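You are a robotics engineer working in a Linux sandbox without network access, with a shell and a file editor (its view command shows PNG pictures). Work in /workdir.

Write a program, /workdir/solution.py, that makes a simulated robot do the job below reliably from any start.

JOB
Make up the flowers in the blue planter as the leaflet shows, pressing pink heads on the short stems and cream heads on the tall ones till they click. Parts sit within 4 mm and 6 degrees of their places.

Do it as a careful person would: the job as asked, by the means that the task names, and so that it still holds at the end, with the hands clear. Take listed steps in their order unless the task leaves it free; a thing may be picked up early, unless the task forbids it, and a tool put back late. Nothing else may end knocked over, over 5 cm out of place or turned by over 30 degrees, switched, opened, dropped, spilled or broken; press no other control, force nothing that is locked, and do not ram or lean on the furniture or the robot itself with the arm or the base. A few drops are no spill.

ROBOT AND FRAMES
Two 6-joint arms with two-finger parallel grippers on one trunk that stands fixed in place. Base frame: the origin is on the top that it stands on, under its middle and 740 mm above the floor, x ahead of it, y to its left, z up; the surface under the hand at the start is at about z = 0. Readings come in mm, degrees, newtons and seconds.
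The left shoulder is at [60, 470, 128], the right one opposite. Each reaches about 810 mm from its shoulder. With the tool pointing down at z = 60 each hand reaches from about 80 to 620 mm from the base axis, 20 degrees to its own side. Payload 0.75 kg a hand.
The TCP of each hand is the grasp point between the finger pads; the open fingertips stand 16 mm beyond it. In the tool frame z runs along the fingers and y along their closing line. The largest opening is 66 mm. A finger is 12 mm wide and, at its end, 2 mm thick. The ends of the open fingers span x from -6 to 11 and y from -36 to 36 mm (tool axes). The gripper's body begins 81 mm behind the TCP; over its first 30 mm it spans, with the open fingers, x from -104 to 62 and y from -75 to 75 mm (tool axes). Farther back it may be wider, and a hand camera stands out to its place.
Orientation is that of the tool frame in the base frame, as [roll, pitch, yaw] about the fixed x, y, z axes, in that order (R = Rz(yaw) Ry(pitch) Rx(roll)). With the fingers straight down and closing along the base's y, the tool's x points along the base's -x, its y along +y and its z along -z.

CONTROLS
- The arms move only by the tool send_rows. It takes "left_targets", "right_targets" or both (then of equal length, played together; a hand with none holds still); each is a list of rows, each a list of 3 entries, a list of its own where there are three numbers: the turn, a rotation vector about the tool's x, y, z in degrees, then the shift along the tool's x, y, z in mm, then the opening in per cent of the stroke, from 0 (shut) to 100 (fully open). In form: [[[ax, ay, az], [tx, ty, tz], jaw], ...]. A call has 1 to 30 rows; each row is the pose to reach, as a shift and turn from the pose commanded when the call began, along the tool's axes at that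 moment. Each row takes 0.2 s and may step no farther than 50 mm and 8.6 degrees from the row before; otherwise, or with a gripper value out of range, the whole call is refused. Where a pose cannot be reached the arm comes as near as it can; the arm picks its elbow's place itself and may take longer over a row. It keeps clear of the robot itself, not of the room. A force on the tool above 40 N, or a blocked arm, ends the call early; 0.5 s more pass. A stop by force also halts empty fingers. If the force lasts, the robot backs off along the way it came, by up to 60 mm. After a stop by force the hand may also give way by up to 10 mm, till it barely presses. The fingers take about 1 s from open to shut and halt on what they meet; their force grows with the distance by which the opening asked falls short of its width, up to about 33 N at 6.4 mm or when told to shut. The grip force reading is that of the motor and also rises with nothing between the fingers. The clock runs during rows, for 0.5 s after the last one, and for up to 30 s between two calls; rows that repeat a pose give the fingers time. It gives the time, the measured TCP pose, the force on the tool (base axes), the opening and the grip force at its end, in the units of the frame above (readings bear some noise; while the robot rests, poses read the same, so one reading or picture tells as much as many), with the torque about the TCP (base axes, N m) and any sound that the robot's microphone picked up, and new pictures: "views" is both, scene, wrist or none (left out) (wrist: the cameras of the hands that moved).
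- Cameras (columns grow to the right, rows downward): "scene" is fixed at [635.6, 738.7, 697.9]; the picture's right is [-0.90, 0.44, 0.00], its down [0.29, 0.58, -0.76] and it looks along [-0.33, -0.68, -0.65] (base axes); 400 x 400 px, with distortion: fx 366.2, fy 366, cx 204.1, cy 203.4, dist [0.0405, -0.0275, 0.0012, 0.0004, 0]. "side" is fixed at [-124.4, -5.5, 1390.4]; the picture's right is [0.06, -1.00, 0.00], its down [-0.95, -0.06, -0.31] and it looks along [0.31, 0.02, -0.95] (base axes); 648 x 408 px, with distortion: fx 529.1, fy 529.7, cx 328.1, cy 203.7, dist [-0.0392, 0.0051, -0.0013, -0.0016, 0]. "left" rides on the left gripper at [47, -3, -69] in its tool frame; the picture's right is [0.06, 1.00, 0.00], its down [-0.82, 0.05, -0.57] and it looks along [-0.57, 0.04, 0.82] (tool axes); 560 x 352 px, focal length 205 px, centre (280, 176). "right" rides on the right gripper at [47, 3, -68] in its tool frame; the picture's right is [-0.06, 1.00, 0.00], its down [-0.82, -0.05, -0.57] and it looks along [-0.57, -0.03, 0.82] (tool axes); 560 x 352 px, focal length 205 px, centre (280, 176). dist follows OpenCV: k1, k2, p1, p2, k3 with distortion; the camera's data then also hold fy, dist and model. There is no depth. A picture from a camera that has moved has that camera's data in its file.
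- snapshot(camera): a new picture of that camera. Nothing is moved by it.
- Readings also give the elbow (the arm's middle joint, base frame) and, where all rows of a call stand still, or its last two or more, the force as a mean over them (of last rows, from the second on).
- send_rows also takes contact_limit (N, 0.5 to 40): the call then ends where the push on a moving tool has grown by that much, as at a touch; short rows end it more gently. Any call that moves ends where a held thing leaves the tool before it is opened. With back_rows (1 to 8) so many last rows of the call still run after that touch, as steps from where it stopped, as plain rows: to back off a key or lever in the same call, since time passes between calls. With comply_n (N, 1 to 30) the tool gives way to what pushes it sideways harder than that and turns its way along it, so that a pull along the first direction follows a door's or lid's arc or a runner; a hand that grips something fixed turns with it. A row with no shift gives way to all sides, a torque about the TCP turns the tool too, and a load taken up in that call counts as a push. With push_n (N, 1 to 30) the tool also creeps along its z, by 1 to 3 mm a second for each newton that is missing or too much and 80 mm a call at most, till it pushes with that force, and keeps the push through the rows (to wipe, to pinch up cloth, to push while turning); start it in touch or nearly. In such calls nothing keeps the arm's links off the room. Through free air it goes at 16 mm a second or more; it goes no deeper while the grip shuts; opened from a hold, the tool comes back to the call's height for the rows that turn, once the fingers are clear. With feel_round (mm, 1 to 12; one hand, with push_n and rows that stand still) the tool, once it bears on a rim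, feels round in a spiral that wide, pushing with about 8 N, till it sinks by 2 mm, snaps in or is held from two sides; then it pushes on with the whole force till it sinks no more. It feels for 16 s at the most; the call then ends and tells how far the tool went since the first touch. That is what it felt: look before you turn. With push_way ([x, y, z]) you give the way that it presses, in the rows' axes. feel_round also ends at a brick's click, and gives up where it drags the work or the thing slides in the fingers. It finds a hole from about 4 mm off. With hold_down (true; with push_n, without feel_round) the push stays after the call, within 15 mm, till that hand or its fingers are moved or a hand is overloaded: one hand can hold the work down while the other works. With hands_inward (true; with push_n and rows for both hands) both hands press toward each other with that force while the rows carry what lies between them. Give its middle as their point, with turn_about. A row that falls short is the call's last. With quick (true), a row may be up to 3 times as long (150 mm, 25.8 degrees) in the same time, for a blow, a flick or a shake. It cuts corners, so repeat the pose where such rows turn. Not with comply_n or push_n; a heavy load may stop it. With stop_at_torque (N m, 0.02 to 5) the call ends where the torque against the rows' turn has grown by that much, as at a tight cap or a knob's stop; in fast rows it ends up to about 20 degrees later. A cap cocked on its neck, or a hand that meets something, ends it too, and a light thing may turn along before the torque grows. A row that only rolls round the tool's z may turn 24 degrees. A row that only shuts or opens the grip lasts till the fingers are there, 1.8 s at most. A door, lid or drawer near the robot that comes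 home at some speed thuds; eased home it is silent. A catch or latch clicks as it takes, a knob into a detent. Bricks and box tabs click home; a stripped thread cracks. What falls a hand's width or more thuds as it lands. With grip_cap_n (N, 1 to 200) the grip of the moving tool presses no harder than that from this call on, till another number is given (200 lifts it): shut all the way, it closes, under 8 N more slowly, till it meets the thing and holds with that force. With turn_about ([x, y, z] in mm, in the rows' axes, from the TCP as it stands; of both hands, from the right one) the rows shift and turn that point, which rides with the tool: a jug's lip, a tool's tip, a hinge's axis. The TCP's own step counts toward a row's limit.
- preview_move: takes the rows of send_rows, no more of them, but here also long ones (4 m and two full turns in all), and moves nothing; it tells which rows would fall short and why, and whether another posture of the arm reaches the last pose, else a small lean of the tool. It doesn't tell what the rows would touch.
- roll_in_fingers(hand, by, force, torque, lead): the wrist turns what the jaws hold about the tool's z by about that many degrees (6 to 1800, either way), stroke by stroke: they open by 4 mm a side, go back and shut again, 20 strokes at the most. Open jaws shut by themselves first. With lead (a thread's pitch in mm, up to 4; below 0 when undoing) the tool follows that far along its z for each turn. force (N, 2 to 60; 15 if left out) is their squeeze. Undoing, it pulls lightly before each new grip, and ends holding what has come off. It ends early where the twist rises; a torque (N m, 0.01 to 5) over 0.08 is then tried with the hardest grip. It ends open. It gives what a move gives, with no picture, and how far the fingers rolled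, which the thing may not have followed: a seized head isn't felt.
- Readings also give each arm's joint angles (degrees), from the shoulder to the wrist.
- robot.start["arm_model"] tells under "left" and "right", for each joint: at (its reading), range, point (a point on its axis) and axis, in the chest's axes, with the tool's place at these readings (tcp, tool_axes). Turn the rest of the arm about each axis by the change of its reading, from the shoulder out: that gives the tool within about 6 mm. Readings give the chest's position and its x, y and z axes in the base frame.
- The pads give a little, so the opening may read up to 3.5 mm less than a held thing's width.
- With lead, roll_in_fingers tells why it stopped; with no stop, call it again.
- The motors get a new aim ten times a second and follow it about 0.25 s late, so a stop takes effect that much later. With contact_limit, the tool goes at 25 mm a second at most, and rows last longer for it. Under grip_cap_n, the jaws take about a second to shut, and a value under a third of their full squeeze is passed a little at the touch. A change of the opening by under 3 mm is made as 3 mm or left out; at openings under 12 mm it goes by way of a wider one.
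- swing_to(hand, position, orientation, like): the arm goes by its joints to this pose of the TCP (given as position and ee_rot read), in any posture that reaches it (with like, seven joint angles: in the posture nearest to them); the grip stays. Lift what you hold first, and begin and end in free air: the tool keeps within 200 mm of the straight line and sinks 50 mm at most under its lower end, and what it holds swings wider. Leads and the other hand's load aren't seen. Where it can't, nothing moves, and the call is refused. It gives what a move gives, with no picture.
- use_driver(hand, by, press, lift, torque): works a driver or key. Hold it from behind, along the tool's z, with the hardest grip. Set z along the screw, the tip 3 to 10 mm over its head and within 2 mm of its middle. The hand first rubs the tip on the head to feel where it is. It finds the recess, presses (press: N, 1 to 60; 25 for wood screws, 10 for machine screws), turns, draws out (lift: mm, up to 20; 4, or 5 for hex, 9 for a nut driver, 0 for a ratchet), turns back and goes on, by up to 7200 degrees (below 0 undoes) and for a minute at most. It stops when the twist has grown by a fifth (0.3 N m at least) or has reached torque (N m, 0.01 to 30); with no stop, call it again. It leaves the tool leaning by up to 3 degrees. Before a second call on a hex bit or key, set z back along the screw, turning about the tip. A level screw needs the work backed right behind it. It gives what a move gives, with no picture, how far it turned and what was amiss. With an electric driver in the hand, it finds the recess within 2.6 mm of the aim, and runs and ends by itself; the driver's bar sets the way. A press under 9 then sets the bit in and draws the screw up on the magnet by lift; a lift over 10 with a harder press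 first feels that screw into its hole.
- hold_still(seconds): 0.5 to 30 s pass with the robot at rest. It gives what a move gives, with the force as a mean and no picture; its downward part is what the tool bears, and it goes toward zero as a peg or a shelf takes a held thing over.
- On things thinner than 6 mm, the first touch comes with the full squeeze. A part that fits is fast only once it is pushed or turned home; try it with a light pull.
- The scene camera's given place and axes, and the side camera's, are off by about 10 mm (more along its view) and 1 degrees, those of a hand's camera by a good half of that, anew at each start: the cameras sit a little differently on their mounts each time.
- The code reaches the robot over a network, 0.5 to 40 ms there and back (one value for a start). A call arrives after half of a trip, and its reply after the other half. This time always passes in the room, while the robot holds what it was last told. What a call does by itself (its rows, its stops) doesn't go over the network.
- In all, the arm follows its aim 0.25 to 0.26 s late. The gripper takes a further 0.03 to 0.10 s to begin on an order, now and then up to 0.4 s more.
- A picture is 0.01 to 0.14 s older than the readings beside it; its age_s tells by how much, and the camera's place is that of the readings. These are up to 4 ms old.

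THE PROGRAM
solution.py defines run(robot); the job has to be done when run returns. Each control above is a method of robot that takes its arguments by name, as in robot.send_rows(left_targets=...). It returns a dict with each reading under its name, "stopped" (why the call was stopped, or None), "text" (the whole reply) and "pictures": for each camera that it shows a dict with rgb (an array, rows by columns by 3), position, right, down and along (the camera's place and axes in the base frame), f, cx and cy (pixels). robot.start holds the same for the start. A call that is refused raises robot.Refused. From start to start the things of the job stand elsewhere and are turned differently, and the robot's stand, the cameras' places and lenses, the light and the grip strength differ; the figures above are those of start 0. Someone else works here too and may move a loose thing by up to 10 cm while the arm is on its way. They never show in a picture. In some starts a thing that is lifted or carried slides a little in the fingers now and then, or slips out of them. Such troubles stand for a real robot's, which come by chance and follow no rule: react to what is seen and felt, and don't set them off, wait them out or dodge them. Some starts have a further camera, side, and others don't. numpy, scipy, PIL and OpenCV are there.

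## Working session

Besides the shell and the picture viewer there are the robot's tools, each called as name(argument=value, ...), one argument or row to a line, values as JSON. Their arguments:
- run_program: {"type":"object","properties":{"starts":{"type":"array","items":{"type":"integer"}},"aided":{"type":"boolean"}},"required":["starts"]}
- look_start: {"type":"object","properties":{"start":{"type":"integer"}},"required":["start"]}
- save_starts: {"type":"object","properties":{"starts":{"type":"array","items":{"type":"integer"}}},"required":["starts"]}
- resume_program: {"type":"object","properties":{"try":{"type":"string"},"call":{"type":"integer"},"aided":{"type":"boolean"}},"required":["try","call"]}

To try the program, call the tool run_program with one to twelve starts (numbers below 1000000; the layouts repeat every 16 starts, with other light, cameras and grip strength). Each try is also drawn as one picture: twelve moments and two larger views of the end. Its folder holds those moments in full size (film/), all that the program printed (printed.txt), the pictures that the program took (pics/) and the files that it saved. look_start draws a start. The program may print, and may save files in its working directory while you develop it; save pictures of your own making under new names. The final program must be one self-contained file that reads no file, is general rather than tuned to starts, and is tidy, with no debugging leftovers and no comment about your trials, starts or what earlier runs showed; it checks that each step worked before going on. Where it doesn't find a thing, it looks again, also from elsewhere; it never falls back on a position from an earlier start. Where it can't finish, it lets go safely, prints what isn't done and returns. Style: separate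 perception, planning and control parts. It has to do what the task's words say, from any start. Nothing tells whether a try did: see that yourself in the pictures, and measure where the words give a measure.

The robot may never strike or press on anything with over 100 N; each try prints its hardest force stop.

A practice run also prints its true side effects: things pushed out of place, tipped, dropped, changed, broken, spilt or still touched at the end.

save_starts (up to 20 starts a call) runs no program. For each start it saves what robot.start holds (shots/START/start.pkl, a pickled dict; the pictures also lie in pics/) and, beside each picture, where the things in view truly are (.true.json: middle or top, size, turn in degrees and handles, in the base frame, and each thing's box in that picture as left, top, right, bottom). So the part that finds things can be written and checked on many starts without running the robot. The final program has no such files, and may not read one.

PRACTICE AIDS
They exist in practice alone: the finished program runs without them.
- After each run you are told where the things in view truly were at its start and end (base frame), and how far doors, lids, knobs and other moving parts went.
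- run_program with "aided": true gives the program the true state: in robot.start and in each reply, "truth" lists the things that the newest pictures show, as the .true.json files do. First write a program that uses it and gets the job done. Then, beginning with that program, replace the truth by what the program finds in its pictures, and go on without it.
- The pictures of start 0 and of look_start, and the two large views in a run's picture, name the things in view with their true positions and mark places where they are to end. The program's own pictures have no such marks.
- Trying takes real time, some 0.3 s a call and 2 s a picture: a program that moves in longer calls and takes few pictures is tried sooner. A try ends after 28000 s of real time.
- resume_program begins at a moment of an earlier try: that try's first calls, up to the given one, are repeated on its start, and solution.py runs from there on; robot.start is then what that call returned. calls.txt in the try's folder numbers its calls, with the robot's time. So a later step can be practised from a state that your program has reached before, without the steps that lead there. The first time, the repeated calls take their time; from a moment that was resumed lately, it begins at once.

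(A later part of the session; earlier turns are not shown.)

run_program(
  starts=[32,34,39,40,43,45],
  aided=true,
)

```text
start 32: the program ran to its end; ended at 3510 s after 2022 calls; force stops 9, the hardest at 55 N; side effects: none; picture: runs/034_start32/film.png
truly, at the start (base frame, mm): blue stoneware planter middle [212.0, 35.0, 22.0], turned -92.0 degrees; drilled oak block middle [437.0, 46.0, 25.0], turned -91.0 degrees; leaf sprig middle [250.0, -300.0, 26.0], turned 5.0 degrees; leaf sprig middle [344.0, -43.0, 26.0], turned 87.0 degrees; leaf sprig middle [541.0, -31.0, 26.0], turned -13.0 degrees; leaf sprig middle [550.0, -167.0, 26.0], turned -177.0 degrees; short flower stem middle [393.0, -172.0, 73.0], turned -86.0 degrees; short flower stem middle [398.0, -237.0, 73.0], turned -86.0 degrees; short flower stem middle [403.0, -303.0, 73.0], turned -86.0 degrees; tall flower stem middle [448.0, -137.0, 97.0], turned -86.0 degrees; tall flower stem middle [453.0, -203.0, 97.0], turned -86.0 degrees; tall flower stem middle [458.0, -268.0, 97.0], turned -86.0 degrees; tall flower stem middle [463.0, -333.0, 97.0], turned -86.0 degrees; pink flower head middle [171.0, 300.0, 20.0], turned 136.0 degrees; pink flower head middle [366.0, 465.0, 30.0], turned 89.0 degrees; pink flower head middle [433.0, 474.0, 30.0], turned 81.0 degrees
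truly, at the end (base frame, mm): blue stoneware planter middle [311.0, 31.0, 22.0], turned -54.0 degrees; drilled oak block middle [321.0, 18.0, 51.0], turned -53.0 degrees; leaf sprig middle [244.0, 97.0, 68.0], turned -38.0 degrees; leaf sprig middle [327.0, -16.0, 77.0], turned -68.0 degrees; leaf sprig middle [286.0, 40.0, 68.0], turned 146.0 degrees; leaf sprig middle [368.0, -72.0, 87.0], turned 142.0 degrees; short flower stem middle [306.0, 12.0, 74.0], turned 25.0 degrees; short flower stem middle [265.0, 70.0, 74.0], turned -8.0 degrees; short flower stem middle [348.0, -45.0, 74.0], turned 142.0 degrees; tall flower stem middle [352.0, 7.0, 97.0], turned -68.0 degrees; tall flower stem middle [310.0, 64.0, 97.0], turned -38.0 degrees; tall flower stem middle [268.0, 121.0, 98.0], turned -38.0 degrees; tall flower stem middle [394.0, -52.0, 99.0], turned -130.0 degrees; pink flower head middle [260.0, 83.0, 151.0], turned 140.0 degrees; pink flower head middle [296.0, 37.0, 151.0], turned 100.0 degrees; pink flower head middle [344.0, -31.0, 151.0], turned -53.0 degrees
block: the block is not in the fingers
sprig: the sprig is not in the fingers
sprig: the sprig is not where it was
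sprig: the sprig is not where it was
sprig: the sprig is not where it was
sprig: the right arm has no free way
sprig: the right arm has no free way
short stem: the short stem is not in the fingers
pink head: the pink head missed its stem
pink head: the pink head missed its stem
tall stem: the tall stem is not in the fingers
cream head: the fingers did not get round the cream head
cream head: the cream head missed its stem
cream head: the cream head is not where it was
cream head: the cream head missed its stem
cream head: the cream head missed its stem
cream head: the cream head missed its stem
cream head: the cream head missed its stem
cream head: the cream head missed its stem
cream head: the cream head missed its stem
cream head: the cream head missed its stem
cream head: the cream head missed its stem
cream head: the cream head missed its stem
cream head: the cream head missed its stem
cream head: the cream head missed its stem
cream head: the cream head missed its stem
cream head: the cream head missed its stem
cream head: the tall stem is not where it was
cream head: the right arm was held up on its way
cream head: the right arm was held up on a straight move
cream head: the right arm was held up on a straight move
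cream head: the right arm was held up on a straight move
cream head: the right arm was held up on its way
cream head: the right arm was held up on a straight move
Not done: cream head at hole 11 (not fitted)

start 34: the program ran to its end; ended at 2398 s after 1370 calls; force stops 0; side effects: none; picture: runs/034_start34/film.png
truly, at the start (base frame, mm): blue stoneware planter middle [167.0, 45.0, 22.0], turned -87.0 degrees; drilled oak block middle [353.0, 16.0, 25.0], turned -100.0 degrees; leaf sprig middle [214.0, -149.0, 26.0], turned -129.0 degrees; leaf sprig middle [480.0, -115.0, 26.0], turned 37.0 degrees; leaf sprig middle [471.0, -235.0, 26.0], turned -176.0 degrees; leaf sprig middle [98.0, -268.0, 26.0], turned 133.0 degrees; short flower stem middle [355.0, -204.0, 73.0], turned -90.0 degrees; short flower stem middle [355.0, -270.0, 73.0], turned -90.0 degrees; short flower stem middle [355.0, -336.0, 73.0], turned -90.0 degrees; tall flower stem middle [413.0, -174.0, 97.0], turned -90.0 degrees; tall flower stem middle [413.0, -240.0, 97.0], turned -90.0 degrees; tall flower stem middle [413.0, -306.0, 97.0], turned -90.0 degrees; tall flower stem middle [413.0, -371.0, 97.0], turned -90.0 degrees; pink flower head middle [427.0, 197.0, 30.0], turned -161.0 degrees; pink flower head middle [174.0, 237.0, 20.0], turned 160.0 degrees; pink flower head middle [544.0, 297.0, 20.0], turned -82.0 degrees
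truly, at the end (base frame, mm): blue stoneware planter middle [166.0, 41.0, 22.0], turned -87.0 degrees; drilled oak block middle [166.0, 42.0, 33.0], turned -87.0 degrees; leaf sprig middle [144.0, 146.0, 69.0], turned 49.0 degrees; leaf sprig middle [151.0, 7.0, 69.0], turned 155.0 degrees; leaf sprig middle [155.0, -64.0, 69.0], turned 138.0 degrees; leaf sprig middle [148.0, 76.0, 69.0], turned 108.0 degrees; short flower stem middle [150.0, 42.0, 75.0], turned -15.0 degrees; short flower stem middle [154.0, -29.0, 75.0], turned 70.0 degrees; short flower stem middle [146.0, 111.0, 75.0], turned -59.0 degrees; tall flower stem middle [186.0, -63.0, 99.0], turned -61.0 degrees; tall flower stem middle [182.0, 9.0, 99.0], turned -42.0 degrees; tall flower stem middle [180.0, 78.0, 99.0], turned -43.0 degrees; tall flower stem middle [177.0, 149.0, 99.0], turned 18.0 degrees; pink flower head middle [150.0, 42.0, 153.0], turned 62.0 degrees; pink flower head middle [146.0, 111.0, 153.0], turned 148.0 degrees; pink flower head middle [154.0, -29.0, 153.0], turned 157.0 degrees
block: the block is not in the fingers
sprig: the sprig is not in the fingers
short stem: the short stem is not in the fingers
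pink head: the pink head is not where it was
pink head: the pink head is not in the fingers
pink head: the pink head missed its stem
cream head: the cream head and its place cannot be seen well
cream head: the cream head and its place cannot be seen well
cream head: the cream head and its place cannot be seen well
cream head: the cream head and its place cannot be seen well
cream head: the cream head lies otherwise than it seemed
cream head: the cream head missed its stem
The arrangement is made up.

start 39: the program ran to its end; ended at 1107 s after 426 calls; force stops 0; side effects: none; picture: runs/034_start39/film.png
truly, at the start (base frame, mm): blue stoneware planter middle [331.0, 88.0, 22.0], turned -84.0 degrees; drilled oak block middle [479.0, 60.0, 25.0], turned -97.0 degrees; leaf sprig middle [149.0, -64.0, 26.0], turned -142.0 degrees; leaf sprig middle [518.0, -167.0, 26.0], turned 19.0 degrees; leaf sprig middle [202.0, -318.0, 26.0], turned -136.0 degrees; leaf sprig middle [260.0, -143.0, 26.0], turned -34.0 degrees; short flower stem middle [405.0, -154.0, 73.0], turned -90.0 degrees; short flower stem middle [405.0, -220.0, 73.0], turned -90.0 degrees; short flower stem middle [405.0, -286.0, 73.0], turned -90.0 degrees; tall flower stem middle [463.0, -124.0, 97.0], turned -90.0 degrees; tall flower stem middle [463.0, -190.0, 97.0], turned -90.0 degrees; tall flower stem middle [463.0, -256.0, 97.0], turned -90.0 degrees; tall flower stem middle [463.0, -321.0, 97.0], turned -90.0 degrees; pink flower head middle [240.0, 361.0, 20.0], turned 81.0 degrees; pink flower head middle [324.0, 351.0, 30.0], turned -162.0 degrees; pink flower head middle [364.0, 519.0, 20.0], turned 164.0 degrees
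truly, at the end (base frame, mm): blue stoneware planter middle [330.0, 88.0, 22.0], turned -85.0 degrees; drilled oak block middle [456.0, 89.0, 29.0], turned -89.0 degrees; leaf sprig middle [149.0, -64.0, 26.0], turned -142.0 degrees; leaf sprig middle [518.0, -167.0, 26.0], turned 19.0 degrees; leaf sprig middle [202.0, -318.0, 26.0], turned -136.0 degrees; leaf sprig middle [260.0, -143.0, 26.0], turned -34.0 degrees; short flower stem middle [405.0, -154.0, 73.0], turned -90.0 degrees; short flower stem middle [405.0, -220.0, 73.0], turned -90.0 degrees; short flower stem middle [405.0, -286.0, 73.0], turned -90.0 degrees; tall flower stem middle [463.0, -124.0, 97.0], turned -90.0 degrees; tall flower stem middle [463.0, -190.0, 97.0], turned -90.0 degrees; tall flower stem middle [463.0, -256.0, 97.0], turned -90.0 degrees; tall flower stem middle [463.0, -321.0, 97.0], turned -90.0 degrees; pink flower head middle [240.0, 361.0, 20.0], turned 81.0 degrees; pink flower head middle [324.0, 351.0, 30.0], turned -162.0 degrees; pink flower head middle [364.0, 519.0, 20.0], turned 164.0 degrees
block: the block is not in the fingers
block: the block is not where it was
block: the block is not where it was
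block: the block is not where it was
block: the block is not where it was
block: the block is not where it was
block: the block is not where it was
block: the block is not where it was
block: the block is not where it was
block: the block is not where it was
block: the block is not where it was
block: the block is not where it was
block: the block is not where it was
block: the block is not where it was
block: the block is not where it was
block: the block is not where it was
block: the block is not where it was
block: the block is not where it was
block: the block is not where it was
block: the block is not where it was
Not done: block (not fitted), sprig at hole 1 (not fitted), sprig at hole 3 (not fitted), sprig at hole 5 (not fitted), sprig at hole 7 (not fitted), short stem at hole 2 (not fitted), short stem at hole 4 (not fitted), short stem at hole 6 (not fitted), pink head at hole 2 (not fitted), pink head at hole 4 (not fitted), pink head at hole 6 (not fitted), tall stem at hole 8 (not fitted), tall stem at hole 9 (not fitted), tall stem at hole 10 (not fitted), tall stem at hole 11 (not fitted), cream head at hole 8 (not fitted), cream head at hole 9 (not fitted), cream head at hole 10 (not fitted), cream head at hole 11 (not fitted)

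start 40: the program ran to its end; ended at 4173 s after 2113 calls; force stops 0; side effects: none; picture: runs/034_start40/film.png
truly, at the start (base frame, mm): blue stoneware planter middle [125.0, 56.0, 22.0], turned 84.0 degrees; drilled oak block middle [385.0, 20.0, 25.0], turned -90.0 degrees; leaf sprig middle [508.0, -329.0, 26.0], turned -179.0 degrees; leaf sprig middle [273.0, 3.0, 26.0], turned -143.0 degrees; leaf sprig middle [101.0, -265.0, 26.0], turned -24.0 degrees; leaf sprig middle [472.0, -139.0, 26.0], turned 175.0 degrees; short flower stem middle [355.0, -204.0, 73.0], turned -90.0 degrees; short flower stem middle [355.0, -270.0, 73.0], turned -90.0 degrees; short flower stem middle [355.0, -336.0, 73.0], turned -90.0 degrees; tall flower stem middle [413.0, -173.0, 97.0], turned -90.0 degrees; tall flower stem middle [413.0, -239.0, 97.0], turned -90.0 degrees; tall flower stem middle [413.0, -305.0, 97.0], turned -90.0 degrees; tall flower stem middle [413.0, -371.0, 97.0], turned -90.0 degrees; pink flower head middle [283.0, 109.0, 20.0], turned -7.0 degrees; pink flower head middle [217.0, 373.0, 20.0], turned 19.0 degrees; pink flower head middle [345.0, 277.0, 30.0], turned -33.0 degrees
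truly, at the end (base frame, mm): blue stoneware planter middle [125.0, 59.0, 22.0], turned 84.0 degrees; drilled oak block middle [125.0, 59.0, 33.0], turned 84.0 degrees; leaf sprig middle [144.0, 92.0, 69.0], turned -112.0 degrees; leaf sprig middle [152.0, 162.0, 69.0], turned 97.0 degrees; leaf sprig middle [129.0, -47.0, 69.0], turned -172.0 degrees; leaf sprig middle [137.0, 22.0, 69.0], turned -153.0 degrees; short flower stem middle [141.0, 57.0, 75.0], turned 8.0 degrees; short flower stem middle [149.0, 128.0, 75.0], turned 39.0 degrees; short flower stem middle [134.0, -11.0, 75.0], turned -20.0 degrees; tall flower stem middle [114.0, 97.0, 99.0], turned -50.0 degrees; tall flower stem middle [105.0, 26.0, 99.0], turned -81.0 degrees; tall flower stem middle [119.0, 167.0, 99.0], turned 129.0 degrees; tall flower stem middle [97.0, -43.0, 99.0], turned -21.0 degrees; pink flower head middle [367.0, 12.0, 17.0], turned -120.0 degrees; pink flower head middle [134.0, -10.0, 153.0], turned 88.0 degrees; pink flower head middle [141.0, 57.0, 153.0], turned -113.0 degrees
block: the block is not in the fingers
sprig: no loose sprig is in sight
short stem: the short stem is not in the fingers
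short stem: the fingers did not shut on the short stem
short stem: the short stem did not go into its hole
short stem: the short stem did not go into its hole
pink head: the pink head missed its stem
pink head: the pink head missed its stem
pink head: the pink head missed its stem
pink head: the pink head missed its stem
pink head: the pink head missed its stem
pink head: the pink head missed its stem
pink head: the pink head missed its stem
pink head: the pink head missed its stem
pink head: the pink head missed its stem
pink head: the pink head missed its stem
tall stem: the tall stem is not in the fingers
tall stem: the tall stem did not go into its hole
cream head: the cream head is not in the fingers
cream head: the cream head missed its stem
pink head: it is no longer to be seen in its place
pink head: no loose pink head is in sight
pink head: no way to take a pink head was found
pink head: no way to take a pink head was found
pink head: no way to take a pink head was found
pink head: no way to take a pink head was found
pink head: no way to take a pink head was found
pink head: no way to take a pink head was found
pink head: no way to take a pink head was found
pink head: no way to take a pink head was found
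pink head: no way to take a pink head was found
pink head: no way to take a pink head was found
pink head: no way to take a pink head was found
pink head: no way to take a pink head was found
pink head: no way to take a pink head was found
pink head: no way to take a pink head was found
pink head: no way to take a pink head was found
pink head: no way to take a pink head was found
pink head: no way to take a pink head was found
pink head: no way to take a pink head was found
pink head: no way to take a pink head was found
Not done: pink head at hole 2 (not fitted), pink head at hole 6 (not fitted)

start 43: the program ran to its end; ended at 2004 s after 1211 calls; force stops 0; side effects: none; picture: runs/034_start43/film.png
truly, at the start (base frame, mm): blue stoneware planter middle [165.0, 59.0, 22.0], turned 84.0 degrees; drilled oak block middle [423.0, -33.0, 25.0], turned -89.0 degrees; leaf sprig middle [288.0, -106.0, 26.0], turned 155.0 degrees; leaf sprig middle [530.0, 2.0, 26.0], turned 154.0 degrees; leaf sprig middle [165.0, -336.0, 26.0], turned 11.0 degrees; leaf sprig middle [525.0, -311.0, 26.0], turned -172.0 degrees; short flower stem middle [405.0, -254.0, 73.0], turned -90.0 degrees; short flower stem middle [405.0, -320.0, 73.0], turned -90.0 degrees; short flower stem middle [405.0, -386.0, 73.0], turned -90.0 degrees; tall flower stem middle [463.0, -223.0, 97.0], turned -90.0 degrees; tall flower stem middle [463.0, -289.0, 97.0], turned -90.0 degrees; tall flower stem middle [463.0, -355.0, 97.0], turned -90.0 degrees; tall flower stem middle [463.0, -421.0, 97.0], turned -90.0 degrees; pink flower head middle [531.0, 231.0, 20.0], turned -113.0 degrees; pink flower head middle [534.0, 134.0, 20.0], turned 67.0 degrees; pink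 flower head middle [234.0, 394.0, 20.0], turned -92.0 degrees
truly, at the end (base frame, mm): blue stoneware planter middle [165.0, 59.0, 22.0], turned 84.0 degrees; drilled oak block middle [164.0, 59.0, 33.0], turned -96.0 degrees; leaf sprig middle [152.0, 95.0, 69.0], turned 24.0 degrees; leaf sprig middle [145.0, 26.0, 69.0], turned 1.0 degrees; leaf sprig middle [159.0, 165.0, 69.0], turned -70.0 degrees; leaf sprig middle [138.0, -44.0, 69.0], turned 160.0 degrees; short flower stem middle [141.0, -9.0, 75.0], turned -51.0 degrees; short flower stem middle [148.0, 60.0, 75.0], turned -21.0 degrees; short flower stem middle [155.0, 130.0, 75.0], turned -32.0 degrees; tall flower stem middle [171.0, -46.0, 99.0], turned -32.0 degrees; tall flower stem middle [178.0, 24.0, 99.0], turned -21.0 degrees; tall flower stem middle [184.0, 92.0, 99.0], turned -22.0 degrees; tall flower stem middle [190.0, 164.0, 99.0], turned -21.0 degrees; pink flower head middle [148.0, 61.0, 153.0], turned 151.0 degrees; pink flower head middle [141.0, -9.0, 153.0], turned -28.0 degrees; pink flower head middle [155.0, 130.0, 153.0], turned -68.0 degrees
block: the block has slipped in the fingers
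sprig: the sprig is not in the fingers
pink head: the pink head is not in the fingers
pink head: the pink head missed its stem
cream head: the cream head is not in the fingers
cream head: the cream head has slipped in the fingers
The arrangement is made up.

start 45: the program ran to its end; ended at 1060 s after 489 calls; force stops 0; side effects: none; picture: runs/034_start45/film.png
truly, at the start (base frame, mm): blue stoneware planter middle [151.0, 160.0, 22.0], turned 171.0 degrees; drilled oak block middle [401.0, 86.0, 25.0], turned -96.0 degrees; leaf sprig middle [89.0, -117.0, 26.0], turned 17.0 degrees; leaf sprig middle [590.0, -293.0, 26.0], turned -56.0 degrees; leaf sprig middle [356.0, -99.0, 34.0], turned 117.0 degrees; leaf sprig middle [216.0, -83.0, 26.0], turned -157.0 degrees; short flower stem middle [405.0, -154.0, 73.0], turned -90.0 degrees; short flower stem middle [405.0, -220.0, 73.0], turned -90.0 degrees; short flower stem middle [405.0, -286.0, 73.0], turned -90.0 degrees; tall flower stem middle [463.0, -123.0, 97.0], turned -90.0 degrees; tall flower stem middle [463.0, -189.0, 97.0], turned -90.0 degrees; tall flower stem middle [463.0, -255.0, 97.0], turned -90.0 degrees; tall flower stem middle [463.0, -321.0, 97.0], turned -90.0 degrees; pink flower head middle [294.0, 389.0, 30.0], turned -126.0 degrees; pink flower head middle [305.0, 453.0, 30.0], turned -97.0 degrees; pink flower head middle [369.0, 330.0, 30.0], turned -110.0 degrees
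truly, at the end (base frame, mm): blue stoneware planter middle [151.0, 160.0, 22.0], turned 171.0 degrees; drilled oak block middle [155.0, 174.0, 68.0], turned 0.0 degrees; leaf sprig middle [89.0, -117.0, 26.0], turned 17.0 degrees; leaf sprig middle [590.0, -293.0, 26.0], turned -56.0 degrees; leaf sprig middle [356.0, -99.0, 34.0], turned 117.0 degrees; leaf sprig middle [216.0, -83.0, 26.0], turned -157.0 degrees; short flower stem middle [405.0, -154.0, 73.0], turned -90.0 degrees; short flower stem middle [405.0, -220.0, 73.0], turned -90.0 degrees; short flower stem middle [405.0, -286.0, 73.0], turned -90.0 degrees; tall flower stem middle [463.0, -123.0, 97.0], turned -90.0 degrees; tall flower stem middle [463.0, -189.0, 97.0], turned -90.0 degrees; tall flower stem middle [463.0, -255.0, 97.0], turned -90.0 degrees; tall flower stem middle [463.0, -321.0, 97.0], turned -90.0 degrees; pink flower head middle [294.0, 389.0, 30.0], turned -126.0 degrees; pink flower head middle [305.0, 453.0, 30.0], turned -97.0 degrees; pink flower head middle [369.0, 330.0, 30.0], turned -110.0 degrees
block: the block is not in the fingers
block: no loose block is in sight
block: no loose block is in sight
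Not done: block (not fitted), sprig at hole 1 (not fitted), sprig at hole 3 (not fitted), sprig at hole 5 (not fitted), sprig at hole 7 (not fitted), short stem at hole 2 (not fitted), short stem at hole 4 (not fitted), short stem at hole 6 (not fitted), pink head at hole 2 (not fitted), pink head at hole 4 (not fitted), pink head at hole 6 (not fitted), tall stem at hole 8 (not fitted), tall stem at hole 9 (not fitted), tall stem at hole 10 (not fitted), tall stem at hole 11 (not fitted), cream head at hole 8 (not fitted), cream head at hole 9 (not fitted), cream head at hole 10 (not fitted), cream head at hole 11 (not fitted)
```

```bash
cd /workdir && grep -h "DROPS\|injected" runs/034_*/out.txt | cut -c1-220 | sed 's/np.str_//g'; echo; awk '$1>=90 && $1<=200' runs/034_start32/out.txt | grep -v "creep\|move \|off \|viewpoint" | cut -c1-260 | head -40
```

```text
0 DROPS {('short stem'): [0, 0.8764762879052166], ('sprig'): [0, 0.8693961317565471], ('tall stem'): [0, 0.7539818727124518], 'block': [0, 0.6772434674379297]}
93 SETBACK (injected drop) block [317.  40.  99.]
185 SETBACK (injected drop) sprig [275.  77. 144.]
493 SETBACK (injected drop) short stem [285.  85. 209.]
894 SETBACK (injected drop) tall stem [368.  27. 121.]
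0 DROPS {('short stem'): [1, 0.9990879484218994], ('pink head'): [1, 0.5191028964885555], ('sprig'): [0, 0.3720960390980035], 'block': [0, 0.6532555757745336]}
91 SETBACK (injected drop) block [267.  38. 103.]
179 SETBACK (injected drop) sprig [  54. -106.  116.]
437 SETBACK (injected drop) short stem [161.  49. 119.]
631 SETBACK (injected drop) pink head [374. 110. 193.]
0 DROPS {('short stem'): [2, 0.501080524860116], ('pink head'): [0, 0.3848717931431995], ('cream head'): [1, 0.9600288470478844], 'block': [0, 0.4719954302304441]}
91 SETBACK (injected drop) block [394.  78.  72.]
0 DROPS {('tall stem'): [1, 0.32567064123277567], ('short stem'): [1, 0.6847203332693212], ('cream head'): [1, 0.932865129247953], 'block': [0, 0.2941724663763814]}
91 SETBACK (injected drop) block [333.  19.  91.]
462 SETBACK (injected drop) short stem [293. -29. 315.]
1265 SETBACK (injected drop) tall stem [ 390. -138.  323.]
1527 SETBACK (injected drop) cream head [129.  25. 236.]
0 DROPS {('sprig'): [0, 0.27661336229194045], ('cream head'): [2, 0.7038043224317135], ('pink head'): [2, 0.6421722420026037]}
174 SETBACK (injected drop) sprig [271. -98. 135.]
618 SETBACK (injected drop) pink head [293.  -7. 155.]
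1038 SETBACK (injected drop) cream head [281.  81. 199.]
0 DROPS {('short stem'): [1, 0.5319346542464485], ('cream head'): [2, 0.6270700834544515], ('tall stem'): [0, 0.7889125032901382], 'block': [0, 0.9556653977750655]}
92 SETBACK (injected drop) block [155. 158.  79.]

91 closed 57.8 32.7 [-8.8 -0.  54.7] [ 0.26  0.   -0.97]
92 HOLD block left 1.4  
93 SETBACK (injected drop) block [317.  40.  99.]
94    ! send_rows {'heard': 'thud'}
96 SETBACK the block is not in the fingers
114 found [[planter [215.  33.  23.] [0. 0. 1.]] [block [310.  36.  26.] [-0.02 -0.    1.  ]]]
114 PICK block [310.  36.  26.] right 1.5 2.9  
116 confirm block 0.8 220 [-0.1 -0.1 -2. ] [-0.39 -0.04  0.05]
119 confirm block 0.86 264 [-0.4 -0.3 -1.7] [-0.41  0.12 -0.08]
121 confirm block 0.9 276 [ 0.  -0.1 -1.7] [-0.02 -0.01 -0.03]
126 closed 57.8 33.3 [ 3.4 -0.  56.4] [-0.01  0.   -1.  ]
127 HOLD block right 1.7  
130 gauge [0.85 111 0.95] [1 151 0.99]
130    goal [215.8  33.9  41.9] change [ 0.5  1.2 -0.7] sd 4.22 tilt [1.4 0.4]
135 gauge [0.8 111 0.99] [0.95 24 0.92]
135    goal [215.   34.4  42. ] change [-0.79  0.55  0.02] sd 1.17 tilt [-2.1 -0.9]
152 depth 18.17
166 depth 33.47
169 shows block 0.85 91 [-0.1 -0.2 -2.4]
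169 STEP sprig 0 t=279 cpu=32 mb=467
169 PICK sprig [ 249. -303.   26.] right 0 1.4  
173 confirm sprig 1 45 [ 0.08 -0.47  0.23] [ 0.18 -0.8   0.  ]
176 confirm sprig 1 38 [-0.19 -0.04  0.19] [ 0.03 -0.23  0.  ]
178 confirm sprig 1 27 [-0.21 -0.22  0.25] [ 0.27 -0.17 -0.  ]
182 closed 3.8 32.8 [-35.    0.   29.7] [ 0.82 -0.   -0.57]
183 HOLD sprig right 1.4  
185 SETBACK (injected drop) sprig [275.  77. 144.]
186    ! send_rows {'heard': 'thud'}
188 SETBACK the sprig is not in the fingers
```

View /workdir/runs/034_start32/film.png

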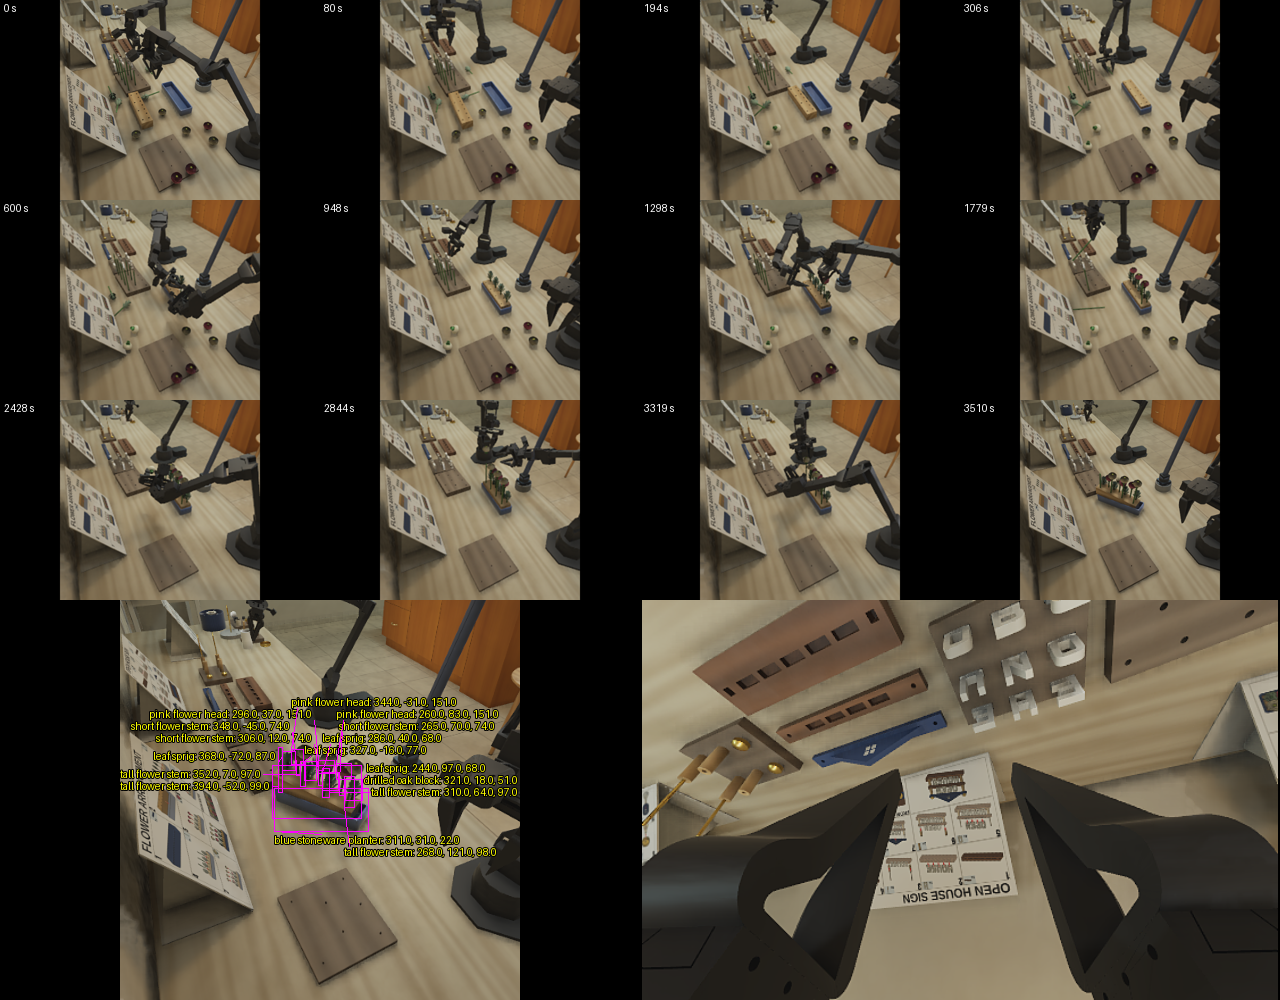

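```bash
cd /workdir && grep "STEP\|SETBACK\|PICK" runs/034_start32/out.txt | awk '$1>=880' | cut -c1-110 | head -50; echo; awk '$1>=1900' runs/034_start32/out.txt | grep -v "creep\|move \|off \|viewpoint" | cut -c1-170 | head -50
```

```text
894 SETBACK (injected drop) tall stem [368.  27. 121.]
897 SETBACK the tall stem is not in the fingers
920 PICK tall stem [ 458. -273.   95.] right 0.1 1.1  
959 STEP tall stem 8 t=1748 cpu=161 mb=467
959 PICK tall stem [ 453. -207.   95.] right 0.2 0.8  
1003 STEP tall stem 9 t=1817 cpu=163 mb=467
1003 PICK tall stem [ 449. -142.   94.] right 0.3 0.7  
1047 STEP tall stem 10 t=1873 cpu=166 mb=467
1047 PICK tall stem [490. -12.   4.] left 12.7 14.7  
1088 STEP cream head 7 t=1933 cpu=169 mb=467
1088 PICK cream head [206. 384.  20.] left 0 0.2  
1102 SETBACK the fingers did not get round the cream head
1121 PICK cream head [206. 383.  20.] left 0 0.2  
1174 STEP cream head 8 t=2083 cpu=185 mb=467
1174 PICK cream head [287. 280.  20.] left 0 0.4  
1220 SETBACK the cream head missed its stem
1264 STEP cream head 9 t=2219 cpu=194 mb=467
1264 PICK cream head [514. 199.  21.] left 0.7 1.2  
1268 SETBACK the cream head is not where it was
1287 PICK cream head [512. 160.  22.] left 0.9 6.5 handover 
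1364 STEP cream head 10 t=2398 cpu=203 mb=467
1364 PICK cream head [566. 238.  25.] left 3.4 8.6 handover 
1429 SETBACK the cream head missed its stem
1459 SETBACK the cream head missed its stem
1491 SETBACK the cream head missed its stem
1535 SETBACK the cream head missed its stem
1548 PICK cream head [379.  -1.  20.] right 0.8 1.1  
1597 SETBACK the cream head missed its stem
1633 SETBACK the cream head missed its stem
1672 SETBACK the cream head missed its stem
1710 SETBACK the cream head missed its stem
1724 PICK cream head [379.   0.  20.] right 0.6 1.1  
1774 SETBACK the cream head missed its stem
1814 SETBACK the cream head missed its stem
1827 STEP inspect t=3113 cpu=242 mb=467
1836 STEP cream head 10 t=3140 cpu=244 mb=467
1836 PICK cream head [380.  -2.  20.] right 0.8 1.1  
1885 SETBACK the cream head missed its stem
1922 SETBACK the cream head missed its stem
1954 SETBACK the cream head missed its stem
1961 SETBACK the tall stem is not where it was
1977 SETBACK the right arm was held up on its way
1980 SETBACK the right arm was held up on a straight move
1985 SETBACK the right arm was held up on a straight move
1988 SETBACK the right arm was held up on a straight move
1991 SETBACK the right arm was held up on its way
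1994 SETBACK the right arm was held up on a straight move

1904 gauge [1 80 0.99] [1 50 0.95]
1904    goal [220.8 -80.2 185. ] change [ 0.04 -0.06 -0.05] sd 0.47 tilt [ 0.27 -0.56]
1913       press 4.5 -0.4
1914       press 6.3 -0.4
1915       press 8 -0.4
1916       press 11.5 -0.3
1920 gauge [0.99 81 0.99] [1 50 0.96]
1920    goal [221.1 -80.6 185. ] change [ 0.24 -0.4  -0.05] sd 0.52 tilt [-0.28 -0.72]
1922 SETBACK the cream head missed its stem
1922 HOLD cream head right 0.2  
1929 gauge [0.87 99 0.99] [0.67 58 0.97]
1929    goal [221.9 -80.2 186.3] change [ 1.2  0.8 -3.3] sd 3.7 tilt [ 2.1 -3.3]
1932 gauge [0.96 82 0.99] [0.7 56 0.97]
1932    goal [221.2 -80.4 185.8] change [-0.78 -0.16 -0.57] sd 3.07 tilt [-0.8 -1. ]
1935 gauge [0.96 88 0.98] [0.85 48 0.84]
1935    goal [221.1 -80.3 185.4] change [-0.04  0.02 -0.36] sd 0.47 tilt [-0.99 -0.56]
1943 gauge [0.92 84 0.98] [0.85 49 0.84]
1943    goal [221.  -80.3 185.3] change [-0.12  0.07 -0.16] sd 0.44 tilt [ 1.2 -0.3]
1947       press 7.3 -0.4
1948       press 9.7 -0.2
1952 gauge [0.92 94 0.94] [0.94 49 0.96]
1952    goal [220.5 -80.  185.1] change [-0.47  0.28 -0.12] sd 0.52 tilt [ 0.   -0.19]
1954 SETBACK the cream head missed its stem
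1954 HOLD cream head right 0.2  
1958 gauge [0.97 132 0.99] None
1960 gauge [0.96 126 0.78] None
1961 SETBACK the tall stem is not where it was
1975 found []
1975 HOLD cream head right 5.8  relay
1977    ! send_rows {'stopped': 'stopped in row 8 (right hand): the force on the tool passed its limit at 40 N (the readings are from after the stop); the commanded pose 
1977 SETBACK the right arm was held up on its way
1977 HOLD cream head right 6.6  relay
1980    ! send_rows {'stopped': 'stopped in row 4 (right hand): the force on the tool passed its limit at 40 N (the readings are from after the stop); the commanded pose 
1980 SETBACK the right arm was held up on a straight move
1980 HOLD cream head right 7.1  relay
1985    ! send_rows {'stopped': 'stopped in row 2 (right hand): the force on the tool passed its limit at 49 N (the readings are from after the stop); the commanded pose 
1985 SETBACK the right arm was held up on a straight move
1985 HOLD cream head right 7.3  relay
1988    ! send_rows {'stopped': 'stopped in row 3 (right hand): the force on the tool passed its limit at 55 N (the readings are from after the stop); the commanded pose 
1988 SETBACK the right arm was held up on a straight move
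1988 HOLD cream head right 8.8  relay
1991    ! send_rows {'stopped': 'stopped in row 27 (right hand): the force on the tool passed its limit at 40 N (the readings are from after the stop); the commanded pose
1991 SETBACK the right arm was held up on its way
1991 HOLD cream head right 9.6  relay
1994    ! send_rows {'stopped': 'stopped in row 5 (right hand): the force on the tool passed its limit at 45 N (the readings are from after the stop); the commanded pose 
1994 SETBACK the right arm was held up on a straight move
1994 HOLD cream head right 10.1  relay
1998    ! send_rows {'stopped': 'stopped in row 6 (right hand): the force on the tool passed its limit at 48 N (the readings are from after the stop); the commanded pose 
1998 HOLD cream head right 10.3  relay
2001    ! send_rows {'stopped': 'stopped in row 5 (right hand): the force on the tool passed its limit at 54 N (the readings are from after the stop); the commanded pose 
```

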